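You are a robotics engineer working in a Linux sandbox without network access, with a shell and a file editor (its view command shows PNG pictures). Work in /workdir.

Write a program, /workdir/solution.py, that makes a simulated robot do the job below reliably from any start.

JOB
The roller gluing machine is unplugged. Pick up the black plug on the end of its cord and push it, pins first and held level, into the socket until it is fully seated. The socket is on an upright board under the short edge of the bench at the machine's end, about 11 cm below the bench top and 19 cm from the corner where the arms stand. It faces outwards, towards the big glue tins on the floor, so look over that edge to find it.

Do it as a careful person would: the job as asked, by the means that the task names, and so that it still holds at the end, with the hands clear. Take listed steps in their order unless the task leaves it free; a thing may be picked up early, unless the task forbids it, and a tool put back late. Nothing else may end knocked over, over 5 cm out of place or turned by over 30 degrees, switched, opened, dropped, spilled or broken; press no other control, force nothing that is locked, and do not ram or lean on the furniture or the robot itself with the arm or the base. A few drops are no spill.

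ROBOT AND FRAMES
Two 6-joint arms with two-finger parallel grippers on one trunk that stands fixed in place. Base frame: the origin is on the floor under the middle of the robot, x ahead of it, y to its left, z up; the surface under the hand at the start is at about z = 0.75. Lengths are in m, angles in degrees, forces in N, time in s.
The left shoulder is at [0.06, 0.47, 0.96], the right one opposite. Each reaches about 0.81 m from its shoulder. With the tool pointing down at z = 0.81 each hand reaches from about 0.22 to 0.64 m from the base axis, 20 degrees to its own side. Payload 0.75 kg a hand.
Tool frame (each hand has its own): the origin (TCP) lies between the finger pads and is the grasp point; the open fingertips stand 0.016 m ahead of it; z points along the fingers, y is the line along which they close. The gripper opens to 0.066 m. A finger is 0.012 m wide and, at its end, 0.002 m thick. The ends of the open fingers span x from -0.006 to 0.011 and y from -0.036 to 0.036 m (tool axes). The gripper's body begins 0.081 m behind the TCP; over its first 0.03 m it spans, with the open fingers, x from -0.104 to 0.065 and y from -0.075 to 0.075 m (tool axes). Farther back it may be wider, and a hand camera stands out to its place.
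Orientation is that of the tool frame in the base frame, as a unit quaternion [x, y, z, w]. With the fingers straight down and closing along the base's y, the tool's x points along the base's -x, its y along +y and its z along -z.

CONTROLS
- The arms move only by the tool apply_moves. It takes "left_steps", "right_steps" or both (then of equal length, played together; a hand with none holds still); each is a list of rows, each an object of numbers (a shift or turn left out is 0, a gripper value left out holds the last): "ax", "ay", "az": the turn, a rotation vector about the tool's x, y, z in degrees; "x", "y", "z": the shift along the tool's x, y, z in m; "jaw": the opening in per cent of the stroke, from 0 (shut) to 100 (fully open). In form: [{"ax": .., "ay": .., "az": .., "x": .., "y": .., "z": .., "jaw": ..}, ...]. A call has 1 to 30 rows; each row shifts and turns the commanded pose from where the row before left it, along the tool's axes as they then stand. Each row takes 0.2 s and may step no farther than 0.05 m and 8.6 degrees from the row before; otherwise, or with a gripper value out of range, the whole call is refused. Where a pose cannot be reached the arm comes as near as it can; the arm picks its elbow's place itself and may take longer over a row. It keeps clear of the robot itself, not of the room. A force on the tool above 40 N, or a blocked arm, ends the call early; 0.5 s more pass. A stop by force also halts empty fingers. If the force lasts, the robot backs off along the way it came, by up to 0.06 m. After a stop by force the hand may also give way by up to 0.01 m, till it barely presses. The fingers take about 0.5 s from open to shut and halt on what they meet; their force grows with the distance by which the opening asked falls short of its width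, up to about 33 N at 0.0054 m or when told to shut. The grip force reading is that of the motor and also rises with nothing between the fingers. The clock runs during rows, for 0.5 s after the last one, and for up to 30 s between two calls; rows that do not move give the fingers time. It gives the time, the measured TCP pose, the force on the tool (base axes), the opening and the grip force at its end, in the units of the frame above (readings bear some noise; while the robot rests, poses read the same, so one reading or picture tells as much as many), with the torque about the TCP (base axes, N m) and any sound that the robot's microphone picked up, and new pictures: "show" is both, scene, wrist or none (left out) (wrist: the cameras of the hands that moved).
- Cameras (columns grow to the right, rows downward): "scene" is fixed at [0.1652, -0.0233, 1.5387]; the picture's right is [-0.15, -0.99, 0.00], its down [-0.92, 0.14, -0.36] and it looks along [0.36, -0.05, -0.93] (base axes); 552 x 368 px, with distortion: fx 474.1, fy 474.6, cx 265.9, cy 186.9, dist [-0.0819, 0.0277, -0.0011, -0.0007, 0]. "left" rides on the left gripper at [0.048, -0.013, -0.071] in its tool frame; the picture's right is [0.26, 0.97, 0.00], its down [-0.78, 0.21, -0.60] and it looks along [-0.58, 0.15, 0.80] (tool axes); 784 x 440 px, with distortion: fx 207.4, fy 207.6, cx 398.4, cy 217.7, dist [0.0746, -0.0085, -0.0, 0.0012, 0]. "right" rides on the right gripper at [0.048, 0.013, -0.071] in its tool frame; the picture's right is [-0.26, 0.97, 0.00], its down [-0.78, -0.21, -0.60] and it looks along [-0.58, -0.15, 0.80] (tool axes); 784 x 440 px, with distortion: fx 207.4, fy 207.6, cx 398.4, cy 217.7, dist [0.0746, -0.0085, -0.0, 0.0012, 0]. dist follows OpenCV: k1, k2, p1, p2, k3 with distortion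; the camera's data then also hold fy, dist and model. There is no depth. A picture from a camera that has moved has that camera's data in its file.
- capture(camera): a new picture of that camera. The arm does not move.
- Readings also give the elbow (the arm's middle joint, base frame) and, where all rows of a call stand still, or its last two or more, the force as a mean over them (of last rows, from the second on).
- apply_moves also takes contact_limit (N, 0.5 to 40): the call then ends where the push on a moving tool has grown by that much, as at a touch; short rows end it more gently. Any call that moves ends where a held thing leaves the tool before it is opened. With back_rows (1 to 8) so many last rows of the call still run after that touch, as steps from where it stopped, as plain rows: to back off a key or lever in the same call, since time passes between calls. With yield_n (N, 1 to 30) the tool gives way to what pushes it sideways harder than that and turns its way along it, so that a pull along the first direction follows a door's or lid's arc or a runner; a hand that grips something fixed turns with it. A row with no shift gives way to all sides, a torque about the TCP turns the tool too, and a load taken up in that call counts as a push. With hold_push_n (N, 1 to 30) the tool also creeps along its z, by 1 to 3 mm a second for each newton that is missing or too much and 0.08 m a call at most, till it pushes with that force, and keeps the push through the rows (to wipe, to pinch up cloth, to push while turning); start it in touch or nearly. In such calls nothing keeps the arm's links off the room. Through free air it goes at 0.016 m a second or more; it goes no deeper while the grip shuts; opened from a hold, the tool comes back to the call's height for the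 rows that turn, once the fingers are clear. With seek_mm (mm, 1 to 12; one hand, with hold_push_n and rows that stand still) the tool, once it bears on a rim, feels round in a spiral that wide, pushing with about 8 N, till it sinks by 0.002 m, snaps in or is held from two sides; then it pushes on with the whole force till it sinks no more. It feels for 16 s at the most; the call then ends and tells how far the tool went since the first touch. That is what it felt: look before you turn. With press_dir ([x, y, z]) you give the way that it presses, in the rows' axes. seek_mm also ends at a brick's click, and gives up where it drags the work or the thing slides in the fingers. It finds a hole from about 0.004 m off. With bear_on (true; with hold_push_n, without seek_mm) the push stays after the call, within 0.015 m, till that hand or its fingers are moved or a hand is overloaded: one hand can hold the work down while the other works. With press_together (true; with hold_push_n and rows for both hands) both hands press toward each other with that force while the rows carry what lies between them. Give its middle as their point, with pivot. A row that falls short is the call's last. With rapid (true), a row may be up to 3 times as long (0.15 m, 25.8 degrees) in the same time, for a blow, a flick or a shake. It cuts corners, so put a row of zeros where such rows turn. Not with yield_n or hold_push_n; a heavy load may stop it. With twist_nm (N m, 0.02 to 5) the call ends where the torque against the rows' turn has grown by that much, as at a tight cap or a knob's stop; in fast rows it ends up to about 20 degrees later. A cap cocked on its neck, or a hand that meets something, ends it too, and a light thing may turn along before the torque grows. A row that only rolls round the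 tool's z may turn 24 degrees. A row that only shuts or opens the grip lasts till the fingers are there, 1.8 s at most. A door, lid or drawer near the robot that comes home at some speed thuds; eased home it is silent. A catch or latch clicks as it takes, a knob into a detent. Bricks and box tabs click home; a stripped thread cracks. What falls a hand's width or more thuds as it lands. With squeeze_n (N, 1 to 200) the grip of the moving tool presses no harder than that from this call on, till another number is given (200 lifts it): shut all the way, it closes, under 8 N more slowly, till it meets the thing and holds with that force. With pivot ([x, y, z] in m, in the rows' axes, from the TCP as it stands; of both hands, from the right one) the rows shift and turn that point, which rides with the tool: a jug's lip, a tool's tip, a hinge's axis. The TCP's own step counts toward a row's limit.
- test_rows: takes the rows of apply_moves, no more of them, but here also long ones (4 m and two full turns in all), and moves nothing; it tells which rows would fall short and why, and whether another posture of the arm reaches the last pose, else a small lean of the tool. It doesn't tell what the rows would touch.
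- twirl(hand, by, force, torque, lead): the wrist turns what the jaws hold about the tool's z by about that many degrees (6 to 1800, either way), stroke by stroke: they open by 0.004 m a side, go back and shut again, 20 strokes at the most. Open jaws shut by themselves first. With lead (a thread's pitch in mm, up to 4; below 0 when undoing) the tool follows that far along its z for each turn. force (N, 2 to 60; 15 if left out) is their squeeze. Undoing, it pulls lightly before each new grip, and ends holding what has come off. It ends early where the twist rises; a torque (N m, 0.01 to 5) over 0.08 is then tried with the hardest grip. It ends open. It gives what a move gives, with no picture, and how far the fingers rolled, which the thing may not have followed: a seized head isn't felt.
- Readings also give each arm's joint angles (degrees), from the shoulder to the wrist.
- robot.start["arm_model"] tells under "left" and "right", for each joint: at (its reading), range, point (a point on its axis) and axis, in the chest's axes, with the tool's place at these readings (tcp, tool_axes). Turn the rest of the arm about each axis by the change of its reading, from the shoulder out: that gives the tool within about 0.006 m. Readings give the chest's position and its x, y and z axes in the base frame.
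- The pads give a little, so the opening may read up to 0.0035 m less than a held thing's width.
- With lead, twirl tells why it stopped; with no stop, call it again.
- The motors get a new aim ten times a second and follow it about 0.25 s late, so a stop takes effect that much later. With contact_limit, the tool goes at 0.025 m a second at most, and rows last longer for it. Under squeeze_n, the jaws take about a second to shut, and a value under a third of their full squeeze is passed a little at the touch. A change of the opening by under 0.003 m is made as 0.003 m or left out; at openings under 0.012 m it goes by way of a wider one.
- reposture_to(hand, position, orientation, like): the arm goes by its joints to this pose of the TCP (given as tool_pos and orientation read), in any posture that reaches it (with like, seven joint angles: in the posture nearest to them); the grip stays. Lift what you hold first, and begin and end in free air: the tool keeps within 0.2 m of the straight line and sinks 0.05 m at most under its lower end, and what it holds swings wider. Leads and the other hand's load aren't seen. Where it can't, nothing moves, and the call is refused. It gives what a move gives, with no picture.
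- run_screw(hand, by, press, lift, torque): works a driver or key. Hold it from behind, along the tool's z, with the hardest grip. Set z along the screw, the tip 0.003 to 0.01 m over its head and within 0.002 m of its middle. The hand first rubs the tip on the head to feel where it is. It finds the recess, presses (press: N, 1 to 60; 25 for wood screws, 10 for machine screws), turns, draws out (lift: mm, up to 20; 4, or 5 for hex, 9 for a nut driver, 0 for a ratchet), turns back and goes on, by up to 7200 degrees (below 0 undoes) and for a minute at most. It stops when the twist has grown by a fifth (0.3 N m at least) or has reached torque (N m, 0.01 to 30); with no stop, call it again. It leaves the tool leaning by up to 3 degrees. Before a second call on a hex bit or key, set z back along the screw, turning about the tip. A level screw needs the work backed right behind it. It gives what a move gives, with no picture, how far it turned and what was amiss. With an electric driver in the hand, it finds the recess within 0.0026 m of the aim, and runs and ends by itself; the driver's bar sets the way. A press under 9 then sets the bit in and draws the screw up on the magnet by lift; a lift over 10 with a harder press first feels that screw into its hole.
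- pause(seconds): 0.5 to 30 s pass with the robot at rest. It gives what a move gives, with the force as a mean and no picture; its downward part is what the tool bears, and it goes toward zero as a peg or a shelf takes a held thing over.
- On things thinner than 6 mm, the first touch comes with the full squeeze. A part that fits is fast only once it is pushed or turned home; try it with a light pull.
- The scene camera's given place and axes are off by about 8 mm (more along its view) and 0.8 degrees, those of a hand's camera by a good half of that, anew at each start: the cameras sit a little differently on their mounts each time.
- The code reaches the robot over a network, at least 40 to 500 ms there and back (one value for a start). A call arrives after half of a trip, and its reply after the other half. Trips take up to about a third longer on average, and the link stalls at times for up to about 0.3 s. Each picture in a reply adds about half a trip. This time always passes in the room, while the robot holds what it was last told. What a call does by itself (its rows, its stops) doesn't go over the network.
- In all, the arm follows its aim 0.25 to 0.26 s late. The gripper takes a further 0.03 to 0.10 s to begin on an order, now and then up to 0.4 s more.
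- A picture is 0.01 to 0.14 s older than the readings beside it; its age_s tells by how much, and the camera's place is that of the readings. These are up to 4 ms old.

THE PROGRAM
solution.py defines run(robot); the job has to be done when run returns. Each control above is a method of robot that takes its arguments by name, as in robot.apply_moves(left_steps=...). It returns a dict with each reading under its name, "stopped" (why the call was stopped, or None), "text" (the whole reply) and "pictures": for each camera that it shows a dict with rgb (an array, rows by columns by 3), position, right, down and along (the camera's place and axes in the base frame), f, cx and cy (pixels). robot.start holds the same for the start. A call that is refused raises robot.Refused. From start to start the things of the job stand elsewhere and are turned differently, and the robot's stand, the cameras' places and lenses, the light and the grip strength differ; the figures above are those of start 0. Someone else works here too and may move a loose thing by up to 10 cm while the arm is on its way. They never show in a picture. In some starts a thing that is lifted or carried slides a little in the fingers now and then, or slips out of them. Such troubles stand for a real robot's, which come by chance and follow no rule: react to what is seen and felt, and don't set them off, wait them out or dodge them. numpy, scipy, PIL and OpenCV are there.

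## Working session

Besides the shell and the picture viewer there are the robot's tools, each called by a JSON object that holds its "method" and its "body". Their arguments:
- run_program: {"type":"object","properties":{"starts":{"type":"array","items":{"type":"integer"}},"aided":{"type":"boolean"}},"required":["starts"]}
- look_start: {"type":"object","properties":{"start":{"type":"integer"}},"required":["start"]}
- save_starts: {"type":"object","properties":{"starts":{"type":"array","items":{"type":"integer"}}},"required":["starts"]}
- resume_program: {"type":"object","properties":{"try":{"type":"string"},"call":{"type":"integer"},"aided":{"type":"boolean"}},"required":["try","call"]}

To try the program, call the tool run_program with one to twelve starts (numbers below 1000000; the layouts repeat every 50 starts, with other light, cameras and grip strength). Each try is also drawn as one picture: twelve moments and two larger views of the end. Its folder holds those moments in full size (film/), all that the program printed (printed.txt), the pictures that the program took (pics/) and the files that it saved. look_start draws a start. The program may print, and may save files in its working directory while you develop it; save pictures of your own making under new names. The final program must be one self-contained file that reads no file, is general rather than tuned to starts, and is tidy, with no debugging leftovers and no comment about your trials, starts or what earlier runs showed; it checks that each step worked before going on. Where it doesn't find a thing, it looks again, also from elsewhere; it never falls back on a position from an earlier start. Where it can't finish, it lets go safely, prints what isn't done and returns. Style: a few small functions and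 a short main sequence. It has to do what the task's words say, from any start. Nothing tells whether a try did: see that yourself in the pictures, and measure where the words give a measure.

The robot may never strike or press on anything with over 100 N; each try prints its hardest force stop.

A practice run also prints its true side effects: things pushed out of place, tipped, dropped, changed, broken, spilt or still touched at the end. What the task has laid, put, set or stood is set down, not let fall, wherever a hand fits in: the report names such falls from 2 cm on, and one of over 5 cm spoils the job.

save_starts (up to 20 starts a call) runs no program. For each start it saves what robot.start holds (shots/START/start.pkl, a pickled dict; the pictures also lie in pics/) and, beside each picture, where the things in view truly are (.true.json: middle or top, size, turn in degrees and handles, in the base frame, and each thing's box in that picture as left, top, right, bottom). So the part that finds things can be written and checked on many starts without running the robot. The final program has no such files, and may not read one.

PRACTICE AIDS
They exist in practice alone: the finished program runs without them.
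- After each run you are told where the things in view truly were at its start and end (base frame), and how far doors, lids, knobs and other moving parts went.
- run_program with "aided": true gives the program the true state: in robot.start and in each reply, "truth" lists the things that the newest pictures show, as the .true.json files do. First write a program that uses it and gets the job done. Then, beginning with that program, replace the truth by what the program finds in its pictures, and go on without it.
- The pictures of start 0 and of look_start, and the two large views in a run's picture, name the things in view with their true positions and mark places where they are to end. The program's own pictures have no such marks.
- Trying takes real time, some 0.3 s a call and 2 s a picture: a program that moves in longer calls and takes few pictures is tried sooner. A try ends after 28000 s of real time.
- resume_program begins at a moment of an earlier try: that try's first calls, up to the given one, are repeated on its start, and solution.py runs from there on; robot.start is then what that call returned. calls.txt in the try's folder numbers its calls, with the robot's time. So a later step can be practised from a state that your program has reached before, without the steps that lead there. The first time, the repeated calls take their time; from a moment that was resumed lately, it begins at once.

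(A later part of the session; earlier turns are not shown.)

```bash
cd /workdir && wc -l src/*.py && cat src/d_job.py
```

```text
  111 src/a_geometry.py
  181 src/b_vision.py
  191 src/c_arm.py
  484 src/d_job.py
   37 src/y_stress.py
   53 src/z_debug.py
 1057 total


# ---------------------------------------------------------------- finding the socket and the plug

FACING = turn(x=-90)           # the socket faces +y; a plug turned like this has its cord up
HAND_OVER = turn(z=195)        # the plug upright, its cord towards the left hand
ON_BOTH_PINS = [turn(x=tilt) for tilt in (-45, 0, 25, 45)]                     # how the plug may rest on the bench
ON_ONE_PIN = [turn(x=tilt) @ turn(y=way * roll)
              for tilt, roll in ((24, 28), (18, 48), (5, 68), (-32, 35)) for way in (1, -1)]
TAKING, PLUGGING = (44, 50, 74, 75, 44, 110), (38, 33, 95, 46, 20, -61)        # postures of the left arm
RESTING = np.array([4, -16, 118, 0, 77, 4])
RAISING = np.array([0, -12, 0, 0, 0, 0])
SURVEY = turn(z=45) @ turn(y=160) @ shift(0.03, 0, -0.13)                      # the right tool, looking at the origin


def find_socket(left):
    """Looks back under the bench's edge, from further places if need be."""
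    guesses = [shift(x, y, BENCH - 0.11) @ FACING
               for x in np.arange(0.33, 0.64, 0.025) for y in np.arange(-0.12, 0.12, 0.015)]
    for place in ((0.46, 0.13, 0.75), (0.40, 0.14, 0.72), (0.52, 0.14, 0.72), (0.46, 0.19, 0.78)):
        left.go(shift(*place) @ turn(x=-15) @ HAND_OVER @ boot_grip(50, 30), near=TAKING, jaw=100)
        view = left.look(calibrate=True)
        score, socket = best(view.find(SOCKET, at, 0.015, (5, 5, 5)) for at in view.search(SOCKET, guesses, 16, keep=3))
        if score > 0.6:
            return socket
    raise Trouble("the socket was not found")


def right_way_round(view, corner, plug):
    """The body looks the same end for end. The boot tells which end is which, and cannot point into the bench."""
    def evidence(at):
        _, tilt, roll = Rotation.from_matrix(at[:3, :3]).as_euler("ZXY", degrees=True)
        in_bench = tilt + abs(roll) / 4 > 36 and carry(at, BOOT)[:, 1].max() < corner[1] - 0.008
        return boot_showing(view, at) - 0.6 * in_bench

    other = plug @ turn(z=180)
    return other if evidence(other) > evidence(plug) + 0.15 else plug


def plug_on_bench(view, corner, spots, spread, expected=None):
    """The plug in a view of the bench, as expected or resting anyhow at one of the spots; or None."""
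    turns = [turn(z=yaw) @ stance for yaw in range(0, 360, 20) for stance in ON_BOTH_PINS + ON_ONE_PIN]
    fits = [view.find(PLUG, shift(*spot), spread, (15, 6, 10), turns) for spot in spots]
    if expected is not None:
        score, plug = view.find(PLUG, expected, 0.025, (8, 8, 8))
        fits.append((score + 0.05, plug))
    score, plug = best((score - ((at[2, 3] - LYING) / 0.06) ** 2, at) for score, at in fits)
    return right_way_round(view, corner, plug) if score > 0.55 else None


def find_plug(robot, left, right, corner):
    """The plug as the right hand sees it, and a test for what stands round it."""
    scene = View(robot.capture(camera="scene")["pictures"]["scene"])
    scene.hidden = scene.cover([carry(arm.tool, HAND) for arm in (left, right)])
    seen = plug_on_bench(scene, corner, dark_spots(scene, corner), 0.008)
    spots = [shift(*corner + step, LYING) for step in ((0.13, -0.1), (0.05, -0.18), (0.19, -0.03))]
    for spot in spots if seen is None else [seen] + spots:
        right.go(shift(*spot[:3, 3]) @ SURVEY, near=(45, 40, 70, 0, 60, 0), damping=0.01, jaw=100)
        view = right.look(calibrate=True)
        plug = plug_on_bench(view, corner, dark_spots(view, corner), 0.025, seen)
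        if plug is not None:
            if spot is seen and np.linalg.norm((plug - seen)[:2, 3]) < 0.05:
                scene.place = shift(*(plug - seen)[:3, 3]) @ scene.place
            return plug, clutter_test(scene, corner, plug[:3, 3])
    raise Trouble("the plug was not found")


def follow(view, shape, guess, spread, name):
    """A thing that should be near the guess; searched for more widely if it is not."""
    found = view.find(shape, guess, spread, (5, 5, 5))
    if found[0] < 0.65:
        turns = [turn(*by) for by in itertools.product((-14, 0, 14), repeat=3) if np.count_nonzero(by) < 3]
        score, at = view.find(shape, guess, spread + 0.008, (8, 8, 8), turns)
        found = best([found, (score - 0.05, at)])
    if found[0] < 0.5:
        raise Trouble(f"the {name} is not where it should be")
    return found[1]


# ---------------------------------------------------------------- picking the plug up and handing it over

BODY_GRIPS = [*itertools.product((-60, -45, -30, 0, 10, 20, 30, 45, 60, 72), (0, -12, 12, -25, 25)),
              *itertools.product((15, 30), (-70, 70))]


def body_grip(lean, side, flip):
    """The right tool in the plug's frame: across the body, leaning away from the cord, from behind or from a side.
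    From far round a side it takes the body's nose, clear of the pins."""
    axes = turn(y=side) @ turn(x=-lean) @ aim((0, 0, -1), (0, flip, 0))
    return shift(y=0.005 if abs(side) < 45 else 0.014) @ axes @ shift(-0.003, 0, -0.007)


def boot_grip(rise, swing):
    """The left tool in the plug's frame: across the cord's boot, slanting towards the body."""
    along = (turn(y=-swing) @ turn(x=rise))[:3, :3] @ (0, 0, -1)
    return shift(0, -0.0235, 0) @ aim(along, (0, 1, 0)) @ shift(-0.008, 0, -0.016)


def usable_boot_grips(left, socket):
    """The best grip first. The farther the socket, the more the hand has to point along the arm;
    pointing more than that takes the wrist towards its stops."""
    grips = []
    for grip, spare in ((boot_grip(50, 30), 3), (boot_grip(46, 35), 3), (boot_grip(43, 42), -np.inf)):
        joints = left.nearest(socket @ shift(z=0.02), inv(grip), PLUGGING, 0.01)
        if joints[3] % 180 < 140 if grips else left.high[1] - joints[1] > spare:
            grips.append(grip)
    return grips


def choose_meeting(left, socket, grip):
    """Where the plug changes hands: over the bench's end, and well within the left arm's reach."""
    for nearer, yaw in ((0.06, 0), (0.075, 5), (0.09, 10), (0.105, 15)):
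        meeting = shift(socket[0, 3] - nearer, socket[1, 3] - 0.10, BENCH + 0.07) @ turn(z=yaw) @ HAND_OVER
        if left.high[1] - left.nearest(meeting, inv(grip), TAKING, 0.01)[1] > 7:
            break
    return meeting


def strain(joints):
    """How hard a posture is on the arm: 0 when it is well within its reach."""
    _, shoulder, elbow, _, wrist, roll = joints
    return np.maximum(0, (shoulder - 67, 45 - elbow, 18 - elbow, 15 - wrist, abs(roll) - 165)) @ (9, 0.6, 3, 3, 3)


def crowding(cluttered, tool):
    """How low the hand's corners and open fingertips hang over the bench and over the things on it."""
    corners, tips = carry(tool, HAND_CORNERS), carry(tool, OPEN_TIPS)
    height, lowest_tip = (corners[:, 2] - BENCH) / MM, (tips[:, 2].min() - BENCH) / MM
    over_things = 0.5 * cluttered(corners) @ np.maximum(170 - height, 0)
    return over_things + 2 * max(0, 60 - height.min()) + 20 * max(0, 30 - height.min(), 8 - lowest_tip)


def rated_postures(arm, tool, cluttered):
    return [(strain(joints) + crowding(cluttered, tool), joints) for joints in arm.postures(tool)]


def cord_up(plug):
    return plug[2, 1] < -0.4


def destinations(plug, meeting, lean, side, flip):
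    """Where a grip can take the plug: a cost, the pose, and whether it changes hands there.
    A grip that leaves the left hand no room only serves to put the plug where a better grip reaches it."""
    if abs(side) > 45:
        return [(0, shift(-0.06, 0, 0.02) @ meeting @ turn(x=-6) @ turn(y=-side / 3), True)]
    tightness = max(0, 20 - lean - side / 4) * (3 if flip > 0 else 1.25)
    if tightness <= 30:
        return [(tightness, meeting @ turn(y=-side / 3), True)]
    nearer = shift(*meeting[:3, 3] + (-0.04, 0.02, -0.02))
    stance = turn(z=-60) @ turn(x=-45) if cord_up(plug) else turn(z=heading(plug, 0) + 10) @ turn(x=12)
    return [(100 + abs(yaw), nearer @ turn(z=yaw) @ stance, False) for yaw in (0, -30, 30)]


def choose_body_grip(right, plug, cluttered, meeting, wound):
    """The grip, the postures for taking and giving, and whether the plug changes hands. The cord unwinds on the way."""
    choices = []
    for (lean, side), flip in itertools.product(BODY_GRIPS, (1, -1)):
        grip, slant = body_grip(lean, side, flip), 9 * abs(side) ** 0.5 + 0.2 * abs(lean - 25)
        for tightness, goal, changes_hands in destinations(plug, meeting, lean, side, flip):
            unwind = heading(goal, wound) - heading(plug, wound)
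            ends = [rated_postures(right, at @ grip, cluttered) for at in (plug, goal)]
            for (taking, take), (giving, give) in itertools.product(*ends):
                winds = abs((give - take) @ (1, 0, 0, 0, 0, -1) - unwind) > 180
                choices.append((slant + tightness + taking + giving + 90 * winds, grip, take, give, changes_hands))
    insist(choices, "the plug is out of reach")
    return min(choices, key=lambda choice: choice[0])[1:]


def hover(right, tool, posture, height):
    """Takes the open hand to a height over this pose; gives the view from there."""
    insist(right.go(shift(z=height) @ tool, near=posture, stride=0.02), "the right hand met something")
    return right.look(calibrate=True)


def carry_low(right, joints):
    """Takes the plug to these joints, level and low over the bench."""
    height = right.forward(joints)[0][2, 3]
    for step in np.linspace(right.joints, joints, 4)[1:]:
        tool, jac = right.forward(step)
        rise = max(height - tool[2, 3], BENCH + 0.05 - carry(tool, HAND_CORNERS)[:, 2].min())
        step[1] += np.degrees(rise / jac[2, 1])
        insist(right.holds() and right.reach(step, stride=0.02) and right.holds(), "the plug left the right hand")


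def pick_up(right, plug, cluttered, corner, meeting, wound):
    """Takes the plug by its body and holds it out. It plans anew if the plug looks otherwise from near."""
    for _ in range(3):
        grip, take, give, changes_hands = choose_body_grip(right, plug, cluttered, meeting, wound)
        _p('grip', _grip(grip), take, give, changes_hands)
        right.reach(take + RAISING)
        view = hover(right, plug @ grip, take, 0.05)
        planned, plug = plug, plug_on_bench(view, corner, [plug[:3, 3]], 0.012, plug)
        insist(plug is not None, "the plug is not where it was")
        if np.linalg.norm(between(planned, plug)[3:]) < 18:
            break
        right.reach(right.joints + RAISING)
    plug = follow(hover(right, plug @ grip, take, 0.02), PLUG, plug, 0.006, "plug")
    insist(right.go(plug @ grip, within=0.002, stride=0.015), "the right hand met something")
    across = np.abs(grip[:3, 1]) @ np.ptp(BODY, axis=0)
    insist(right.take(inv(grip), 0.022, across + 0.004), "the plug was not gripped")
    insist(right.go(shift(z=0.04) @ right.tool, stride=0.015), "the plug was not lifted")
    carry_low(right, give)
    if not changes_hands:
        right.taken_at = right.joints
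        raise Trouble("the plug had to be put within better reach")


def plug_on_offer(view, right, guess, spread):
    """The plug between the right fingers or on the bench, as the left hand sees it."""
    in_front = fingers(right.width + 0.001, 16, -60) if right.holds() else []
    shape = PLUG + [(carry(inv(right.held), part), None) for part in in_front]
    turns = [turn(z=yaw) @ turn(x=tilt) for yaw in (-7, 0, 7) for tilt in (-16, -8, 0, 8, 16)]
    score, plug = view.find(shape, guess, spread, (6, 6, 6), turns)
    return plug if score > 0.65 else follow(view, shape, guess, spread + 0.01, "plug")


def check_hold(left, grip, degrees):
    """Sees how the plug sits in the left hand, which has to be within so many degrees of the grip."""
    insist(left.holds(), "the plug left the left hand")
    left.held = inv(left.tool) @ follow(left.look(), PLUG, left.tool @ left.held, 0.006, "plug")
    _p('   held', between(inv(grip), left.held) * (1e3, 1e3, 1e3, 1, 1, 1))
    insist(np.linalg.norm(between(inv(grip), left.held)[3:]) < degrees, "the plug sits askew in the left hand")


def take_boot(left, right, plug, grip, posture):
    """The left hand closes in on the plug, picture by picture, and takes it by the boot.
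    The fingers come narrow and from above, so that their tips do not catch a cord that curls sideways."""
    for back, spread, jaw in ((0.08, 0.05, 100), (0.045, 0.012, 38), (0.02, 0.006, 38)):
        done = left.go(plug @ grip @ shift(0.007, 0, -back), near=posture, damping=0.01, stride=back / 2, jaw=jaw)
        insist(done, "the left hand met something")
        plug = plug_on_offer(left.look(calibrate=back > 0.05), right, plug, spread)
    for _ in range(4):
        insist(left.go(plug @ grip, within=0.001, stride=0.01), "the left hand met something")
        plug = plug_on_offer(left.look(), right, plug, 0.004)
        _p('   boot', between(plug @ grip, left.tool) * (1e3, 1e3, 1e3, 1, 1, 1))
        if np.linalg.norm(between(plug @ grip, left.tool)[:3]) < 0.0025:
            break
    insist(left.take(inv(left.tool) @ plug, 0.008, 0.012), "the boot was not gripped")


def direct_grip(left, plug, cluttered, grips):
    """If the plug's boot points up within the left hand's easy reach, a grip and a posture for it; else None."""
    for grip in grips if cord_up(plug) else ():
        for cost, posture in rated_postures(left, plug @ grip, cluttered):
            if cost < 40 and posture[2] > 42:
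                return grip, posture
    return None


def fetch(left, right, plug, cluttered, corner, meeting, wound, grips):
    """Gets the plug into the left hand, as a rule by way of the right one; gives the grip."""
    direct = direct_grip(left, plug, cluttered, grips)
    grip, posture = direct or (grips[0], TAKING)
    _p('DIRECT', direct and direct[1])
    if direct:
        for arm, joints in ((right, RESTING), (left, left.joints + RAISING), (left, posture + RAISING)):
            insist(arm.reach(joints), "a hand met something")
        take_boot(left, right, plug, grip, posture)
    else:
        pick_up(right, plug, cluttered, corner, meeting, wound)
        take_boot(left, right, right.tool @ right.held, grip, posture)
        right.grip(100)
        right.go(right.tool @ shift(z=-0.06))
        right.reach(RESTING)
    check_hold(left, grip, 15)
    return grip


def set_down(arm):
    """Lowers the held plug on to the bench where it was taken: turned elsewhere, its cord would twist it over."""
    plug = arm.forward(arm.taken_at)[0] @ arm.held
    plug = shift(z=BENCH - carry(plug, np.vstack([BODY] + PINS))[:, 2].min()) @ plug
    if np.abs(arm.joints - arm.taken_at).max() > 3:
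        arm.reach(arm.taken_at + RAISING / 2, stride=0.02)
    arm.go(shift(z=-0.003) @ plug, arm.held, stride=0.01)


def clear_hands(left, right):
    """Puts a held plug back on the bench, and takes both hands up and away, open."""
    if left.tool[2, 3] < BENCH:
        left.go(shift(y=0.05) @ left.tool, damping=0.5, stride=0.01)
        left.go(shift(z=0.16) @ left.tool, stride=0.02)
    for arm, jaw in ((left, 45), (right, 100)):
        if arm.holds():
            set_down(arm)
        arm.grip(jaw)
        arm.go(arm.tool @ shift(z=-0.05), damping=0.5, stride=0.015)
        arm.reach(arm.joints + RAISING)
        arm.reach(RESTING)


# ---------------------------------------------------------------- plugging in

ENTRIES = np.array([(-0.2, 0), (-0.2, -0.6), (0.5, 0), (-0.9, 0), (-0.2, 0.8)]) * MM        # aims at the holes
CLOSE_FIT = (2, 2, 1.5, 1.5, 1, 1)        # pixels within which edges count, round by round, when the guess is good


def plug_in_fingers(view, left):
    """The plug held by its boot. Between flat pads it swings two ways but hardly slides, unless the picture says so."""
    guess, pads = left.tool @ left.held, GRIPPED @ aim((0, 1, 0), left.held[1, :3])
    shape = [(carry(inv(pads), part), weight) for part, weight in PLUG]
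    score, at = view.fit(shape, guess @ pads, guess @ pads, (0.0002, 0.0005, 0.0005, 2, 0.5, 3), CLOSE_FIT)
    _p('   pads', round(score, 2), between(guess @ pads, at) * (1e3, 1e3, 1e3, 1, 1, 1))
    slid_score, slid = view.find(PLUG, guess, 0.004, (5, 5, 5))
    score, plug = best([(score, at @ inv(pads)), (slid_score - 0.07, slid)])
    return plug if score > 0.55 else follow(view, PLUG, guess, 0.004, "plug")


def track(view, socket):
    """The socket with its holes hidden. Its rim alone tells its pose poorly, so it is held to the last sight."""
    score, at = view.fit(SOCKET, socket, socket, [0.001] * 3 + [0.3] * 3, CLOSE_FIT)
    _p('   track', round(score, 2), between(socket, at) * (1e3, 1e3, 1e3, 1, 1, 1))
    return at if score > 0.6 else follow(view, SOCKET, socket, 0.004, "socket")


def sight(left, socket, spread=None):
    """Sees the held plug and the socket in one picture; gives the socket and the pin tips' shift and turn from it."""
    insist(left.holds(), "the plug left the left hand")
    view = left.look()
    plug = plug_in_fingers(view, left)
    left.held = inv(left.tool) @ plug
    view.hidden |= view.cover([carry(plug, part) for part in [BODY, BOOT] + PINS], 3)
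    socket = follow(view, SOCKET, socket, spread, "socket") if spread else track(view, socket)
    _p('   tips', between(socket, plug @ PIN_TIPS) * (1e3, 1e3, 1e3, 1, 1, 1), _depth())
    return socket, between(socket, plug @ PIN_TIPS)


def least_yaw(left):
    """The plug may have rolled between the pads.
    Turned less than this about its cord, it would take the hand into the bench's edge."""
    along = left.held[2, :3]
    return np.degrees(np.arctan2(along[0], -along[2])) - 45


def line_up(left, socket, miss, entry):
    """Steers the pin tips to the mouths of the holes, picture by picture; gives the last sight."""
    for _ in range(10):
        yaw = max(0, least_yaw(left))
        gap, lined_up = miss[2], np.hypot(*miss[:2] - entry) < 0.002 and np.linalg.norm(miss[3:] - (0, yaw, 0)) < 6
        if gap < (0.0008 if lined_up else -0.003):
            break
        goal = shift(*entry, -0.0015 if lined_up and gap < 0.003 else max(0.6 * gap - 0.001, 0.001)) @ turn(y=yaw)
        left.go(socket @ goal, left.held @ PIN_TIPS, damping=0.1 if gap > 0.008 else 0.5, stride=0.01)
        socket, miss = sight(left, socket)
    return socket, miss


def urge(left, socket, miss, entry, force):
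    """Pushes the pins in, or draws them out, and gives a new sight. Once the holes' mouths guide them, the plug rolls
    between the pads, and the hand keeps the boot behind them. Past the mouths it pushes along the line down to them."""
    past_mouths = miss[2] < -0.003
    tips = shift(*miss[:2] if past_mouths else entry, miss[2])
    if miss[2] > -0.0012:
        goal, held = tips @ turn(y=max(0, least_yaw(left))), PIN_TIPS
        way = socket[:3, :3] @ (0, 0, -1)
    else:
        goal, held = tips @ inv(PIN_TIPS) @ GRIPPED, turn(y=-max(miss[4], least_yaw(left))) @ GRIPPED
        way = (socket @ turn(y=miss[4]))[:3, :3] @ (0, 0.7 * past_mouths, -1)
    left.press(socket @ goal, left.held @ held, force * way)
    _p('   force', force)
    return sight(left, socket)


def slide_in(left, socket, miss, entry):
    """Pushes ever harder, and draws back if that fails; gives the socket, and whether the pins now bear the plug."""
    for force in (3, 5, 7, 9, 11, 13, 15, 18):
        if miss[2] > -0.009 and (force <= 7 or miss[2] < -0.003):
            socket, miss = urge(left, socket, miss, entry, force)
    for force in (-3, -6, -9, -12) if miss[2] > -0.0065 else ():
        if miss[2] < -0.003:
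            socket, miss = urge(left, socket, miss, entry, force)
    return socket, miss[2] < -0.004


def start_pins(left, socket, grip):
    """Carries the plug over the edge and gets its pins into the holes.
    Each run comes from above and afar, so that no joint has to turn back against its friction near the holes."""
    past_edge = left.nearest(shift(0, 0.07, 0.16) @ socket, left.held, PLUGGING, 0.01)
    for joints in (left.joints, past_edge):
        insist(left.reach(joints + RAISING / 2, stride=0.02), "the plug was not carried")
    check_hold(left, grip, 22)
    for entry in ENTRIES:
        for rise, gap, spread in ((0.04, 0.06, 0.03), (0.015, 0.03, 0.01), (0.005, 0.014, 0.01)):
            goal = socket @ shift(0, -rise, gap) @ turn(y=max(0, least_yaw(left)))
            insist(left.go(goal, left.held @ PIN_TIPS, stride=0.012), "the plug was not carried")
            socket, miss = sight(left, socket, spread)
        insist(np.linalg.norm(miss[3:]) < 12, "the plug cannot be held square to the socket")
        socket, entered = slide_in(left, *line_up(left, socket, miss, entry), entry)
        if entered:
            return socket
        left.go(socket @ shift(z=0.015), left.held @ PIN_TIPS, damping=0.5, stride=0.01)
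    raise Trouble("the pins did not go into the holes")


def inspect(left, socket):
    """The socket, and how far the back of the plug in it stands off its face. Looks from farther back if need be."""
    for _ in range(3):
        view = left.look()
        fingers_alone = view.hidden
        view.hidden = view.hidden | view.cover([carry(socket, block((-20, 20), (-45, 22), (0, 42), 5))])
        seen = view.find(SOCKET, socket, 0.01, (3, 3, 3))[1]
        view.hidden = fingers_alone
        guesses = [seen @ shift(z=z) for z in np.arange(0.012, 0.03, 0.003)]
        score, plug = best(view.fit(PLUG, at, at, (0.0005, 0.001, 0.003, 2, 2, 2), (2, 1.5, 1, 1)) for at in guesses)
        _p('   tips', round(score, 2), between(seen, plug @ PIN_TIPS) * (1e3, 1e3, 1e3, 1, 1, 1), _depth())
        if score > 0.45:
            return seen, between(seen, plug)[2] + 0.012
        left.go(shift(0, 0.012, 0.005) @ left.tool, damping=0.5)
    raise Trouble("the plug did not stay in the socket")


def push(left, socket, tip, back):
    """Pushes on the plug's back with shut fingertips, as near its middle as the arm reaches and towards its pins,
    ever harder till it clicks, and backs off open."""
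    farthest = left.forward(left.nearest(socket @ shift(z=0.025), tip, left.joints, 0.2))[0] @ tip
    spot = socket @ shift(*np.clip(between(socket, farthest)[:2], -0.009, 0.009))
    way = unit(carry(socket, (0, 0, -0.008)) - carry(spot, (0, 0, back)))
    _p('   spot', between(socket, spot)[:2] * 1000)
    left.grip(0)
    if left.width > 0.003:
        left.grip(100)
    else:
        left.go(spot @ shift(z=back + 0.003), tip, within=0.002, stride=0.01, damping=0.2)
        for force in (6, 12, 17, 22, 27, 32, 38):
            off = between(spot, left.tool @ tip)
            _p('   finger', force, off * (1e3, 1e3, 1e3, 1, 1, 1))
            if np.hypot(*off[:2]) > 0.01 or not left.press(spot @ shift(z=off[2]), tip, force * way) or left.clicked:
                break
        left.relax()
    left.go(shift(-0.005, 0.025, 0.01) @ left.tool, stride=0.01, damping=0.5)
    left.grip(100)


def press_home(left, socket, grip):
    """Lets go of the boot, which lies too far from the pins' line for a firm push, and pushes the plug's back."""
    left.relax()
    left.grip(45)
    left.go(shift(-0.015, 0.04, 0.015) @ left.tool, stride=0.01, damping=0.5)
    tip = inv(aim(grip[:3, 2], (0, 1, 1)) @ shift(0.002, 0, -0.016))        # rolled so that the hand clears the bench
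    left.go(socket @ shift(0, -0.01, 0.065), tip, damping=0.2, jaw=100)
    socket, back = inspect(left, socket)
    for _ in range(8):
        left.go(socket @ shift(z=back + 0.018), tip, stride=0.01, damping=0.2)
        socket, back = inspect(left, socket)
        push(left, socket, tip, back)
        socket, back = inspect(left, socket)
        if left.clicked and back < 0.028:
            return
    raise Trouble("the plug is in the socket but did not click home")


def fetch_and_start(robot, left, right, socket, grips):
    """Gets the pins into the socket; after a mishap it clears the hands and begins again."""
    corner, meeting = socket[:2, 3] - (0.19, 0), choose_meeting(left, socket, grips[0])
    wound = 150        # within half a turn of this heading, the plug turns without putting a loop in its cord
    for tries_left in range(8, -1, -1):
        try:
            plug, cluttered = find_plug(robot, left, right, corner)
            wound = (heading(plug, wound) + heading(meeting, wound)) / 2
            grip = fetch(left, right, plug, cluttered, corner, meeting, wound, grips)
            return start_pins(left, socket, grip)
        except Trouble as trouble:
            _p('TROUBLE', trouble)
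            if not tries_left:
                raise
            print(f"Once more: {trouble}.")
            clear_hands(left, right)
            socket = find_socket(left)


def run(robot):
    left, right = Arm(robot, "left"), Arm(robot, "right")
    left.other, right.other = right, left
    try:
        right.reach(RESTING)
        socket = find_socket(left)
        grips = usable_boot_grips(left, socket)
        socket = fetch_and_start(robot, left, right, socket, grips)
        press_home(left, socket, grips[0])
        left.go(shift(-0.03, 0.06, 0.08) @ left.tool, damping=0.5)
        print("The plug is seated in the socket.")
    except (Trouble, robot.Refused) as trouble:
        print(f"The plug is not seated: {trouble}.")
        clear_hands(left, right)
```

```bash
cd /workdir && cat src/c_arm.py
```

```text
# ---------------------------------------------------------------- moving

STIFFNESS = np.array([2.8, 3.2, 4.0, 1.5, 2.0, 1.0])    # N m for each degree that a joint is off its aim
SAG = np.array([0.1, 0.9, -0.15, 0, 0.25, 0])           # degrees by which a joint rests beyond its aim
FRICTION = np.array([0.25, 1.35, 0.35, 0, 0.4, 0])      # degrees of aim that pass before a bending joint follows
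JOINTS = [0, 1, 3, 4, 5, 6]
STRETCHED = 50


class Chain:
    """The kinematics of one arm."""

    def __init__(self, start, side):
        model = start["arm_model"][side]
        chest = pose(np.transpose(start["chest axes"]), start["chest position"])
        self.zero = np.array(model["at"])[JOINTS]
        self.low, self.high = np.array(model["range"])[JOINTS].T
        self.axes = unit(np.array(model["axis"])[JOINTS] @ chest[:3, :3].T)
        self.points = carry(chest, model["point"])[JOINTS]
        self.end = chest @ pose(Rotation.from_matrix(np.transpose(model["tool_axes"])).as_matrix(), model["tcp"])

    def forward(self, joints):
        """The tool's pose and the Jacobian."""
        link, axes, points = np.eye(4), [], []
        spins = Rotation.from_rotvec(self.axes * (joints - self.zero)[:, None], degrees=True).as_matrix()
        for axis, point, spin in zip(self.axes, self.points, spins):
            axes.append(link[:3, :3] @ axis)
            points.append(carry(link, point))
            link = link @ pose(spin, point - spin @ point)
        tool = link @ self.end
        return tool, np.vstack([np.cross(axes, tool[:3, 3] - points).T, np.transpose(axes)])

    def solve(self, goal, joints):
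        """The joints near the given ones that put the tool at goal, or None."""
        for _ in range(60):
            tool, jac = self.forward(joints)
            miss = np.r_[goal[:3, 3] - tool[:3, 3], Rotation.from_matrix(goal[:3, :3] @ tool[:3, :3].T).as_rotvec()]
            if np.abs(miss).max() < 1e-5:
                return joints
            step = np.degrees(np.linalg.solve(jac.T @ jac + 1e-5 * np.eye(6), jac.T @ miss))
            joints = joints + step * min(1, 20 / np.abs(step).max())
            joints[2] = max(joints[2], 3)
        return None

    def postures(self, goal):
        """All elbow-up postures for goal within the joints' ranges."""
        here, there = (np.degrees(np.arctan2(*(at[:3, 3] - self.points[0])[1::-1])) for at in (self.end, goal))
        first = self.solve(goal, np.array([self.zero[0] + self.axes[0, 2] * (there - here), 40, 70, 0, 50, 0]))
        if first is None:
            return []
        both = [first, first * (1, 1, 1, 1, -1, 1) + (0, 0, 0, 180, 0, 180)]
        both = [(joints + 180) % 360 - 180 for joints in both]
        return [joints for joints in both if np.all((self.low < joints) & (joints < self.high))]


class Trouble(Exception):
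    """A step did not work."""


def insist(worked, otherwise):
    if not worked:
        raise Trouble(otherwise)


class Arm(Chain):
    """One arm: moves planned in its joints, with their friction allowed for, and its hand's camera."""

    def __init__(self, robot, side):
        super().__init__(robot.start, side)
        self.robot, self.side = robot, side
        self.lead = np.array([FRICTION, -FRICTION]) - SAG
        self.mount, self.mount_score, self.brightest = None, 0, robot.start["pictures"][side]["rgb"]
        self.held, self.taken_at, self.other, self.clicked = None, None, None, False
        self.halt(robot.start)

    def note(self, reply):
        self.reply = reply
        axes = Rotation.from_quat(reply[self.side + "_orientation"]).as_matrix()
        self.tool = pose(axes, reply[self.side + "_tool_pos"])
        self.width = reply[self.side + "_width"]
        angles = np.array(reply[self.side + "_joint angles"], float)[JOINTS]
        joints = self.solve(self.tool, angles)
        self.joints = angles if joints is None else joints

    def halt(self, reply):
        """At the start and after a stop of either arm, the rows count from where the tool stands."""
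        self.note(reply)
        self.sent = self.joints

    def nearest(self, goal, held, joints, damping=0.1):
        """The joints near the given ones that bring what the tool holds nearest to goal, its place before its turn."""
        def misses(trial):
            miss = between(goal, self.forward(trial)[0] @ held)
            return np.r_[3 * miss[:3] / MM, miss[3:], damping * (trial - joints)]

        low, high = self.low + 0.4, np.clip(joints, self.high - 0.05 - np.maximum(self.lead[0], 0.2), self.high) + 1e-6
        return least_squares(misses, np.clip(joints, low, high), bounds=(low, high), xtol=1e-6).x

    def drive(self, aims, jaw=None, rest=0, stride=0.04, **options):
        """Leads the joints' aims straight to new ones; tells whether the move ran to its end."""
        aims = np.clip(aims, self.low + 0.05, self.high - 0.05)
        for count in itertools.count(1):
            path = [self.forward(joints)[0] for joints in np.linspace(self.sent, aims, count + 1)]
            steps = np.array([between(a, b) for a, b in zip(path, path[1:])])
            if np.all(np.linalg.norm(steps.reshape(-1, 2, 3), axis=2) < (stride, 7.5)):
                break
        rows = [dict(zip(("x", "y", "z", "ax", "ay", "az"), map(float, step))) for step in steps] + [{}] * rest
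        if jaw is not None:
            rows[0]["jaw"] = jaw
        for part in np.array_split(rows, (len(rows) + 29) // 30):
            self.note(self.robot.apply_moves(**{self.side + "_steps": list(part)}, **options))
            self.clicked |= "snap" in str(self.reply.get("heard"))
            if self.reply["stopped"]:
                self.other.halt(self.reply)
            if self.reply["stopped"] or "out of reach" in self.reply["text"]:
                self.halt(self.reply)
                return False
        self.sent = aims
        return True

    def lead_to(self, joints, **options):
        """One move to these joints, aiming past them by what each joint is known to lag."""
        before, miss = self.joints, joints - self.joints
        there = np.abs(miss) < np.minimum(FRICTION, 0.08)
        done = self.drive(np.where(there, self.sent, joints + np.where(miss > 0, *self.lead)), **options)
        lag = np.clip(self.sent - self.joints, -2 * FRICTION - SAG, 2 * FRICTION - SAG)
        for lead, way in zip(self.lead, (1, -1)) if done else ():
            followed = way * (self.joints - before) > 0.1
            learnt = np.where(followed, (lead + lag) / 2, way * np.maximum(way * lead, way * lag))
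            lead[:] = np.where(way * miss > 0.08, learnt, lead)
        return done

    def reach(self, joints, within=1.0, **options):
        """Moves to these joints and, given a tolerance (m), corrects till the tool rests that near.
        With the elbow nearly straight, friction alone can read as a blow, so it goes on there while it gains ground."""
        to_go = np.inf
        for _ in range(5):
            done = self.lead_to(joints, **options)
            off = np.linalg.norm(between(self.tool, self.forward(joints)[0])[:3])
            before, to_go = to_go, np.abs(joints - self.joints)[:3].sum()
            if off < within if done else self.joints[2] > STRETCHED or to_go > before - 0.5:
                break
        return done or off < 0.004

    def go(self, goal, held=np.eye(4), near=None, damping=0.1, **options):
        """Moves what the tool holds to goal, in the posture that it has or in one near the given joints."""
        return self.reach(self.nearest(goal, held, self.joints if near is None else near, damping), **options)

    def press(self, goal, held, force):
        """Aims the joints so that what the tool holds, held up short of goal, pushes with the force (N, base axes)."""
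        joints = self.nearest(goal, held, self.joints, 0.5)
        tool, jac = self.forward(joints)
        torques = jac.T @ np.r_[force, np.cross(tool[:3, :3] @ held[:3, 3], force)]
        onward = self.nearest(shift(*0.005 * unit(force)) @ goal, held, joints, 0.5) - joints
        return self.drive(joints + np.where(onward > -0.02, *self.lead) + torques / STIFFNESS, rest=2)

    def relax(self):
        return self.drive(self.joints - SAG, rest=1)

    def grip(self, jaw):
        self.drive(self.sent, jaw=jaw, rest=2)
        self.held = None

    def take(self, held, narrowest, widest):
        """Shuts the fingers on a thing at this pose in the tool's frame; tells whether they met it."""
        self.grip(0)
        if narrowest < self.width < widest:
            self.held, self.taken_at, self.clicked = held, self.joints, False
        return self.holds()

    def holds(self):
        return self.held is not None and self.width > 0.006

    def look(self, calibrate=False):
        """A picture from the hand. The open fingertips show how the camera really sits on the hand;
        each pixel's brightest value over all such pictures sets them off against a light ground."""
        self.drive(self.sent, show="wrist")
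        picture = self.reply["pictures"][self.side]
        view = View(picture)
        if calibrate:
            self.brightest = np.maximum(self.brightest, picture["rgb"])
            tips = View({**picture, "rgb": self.brightest})
            score, seen = tips.find(finger_shape(self.width, -20), self.tool, 0.018, (0.3, 0.3, 0.3))
            if score > self.mount_score:
                self.mount, self.mount_score = inv(seen) @ view.place, score
        if self.mount is not None:
            view.place = self.tool @ self.mount
        view.hidden = view.cover([carry(self.tool, part) for part in fingers(self.width, 16, -60)], 3)
        return view
```

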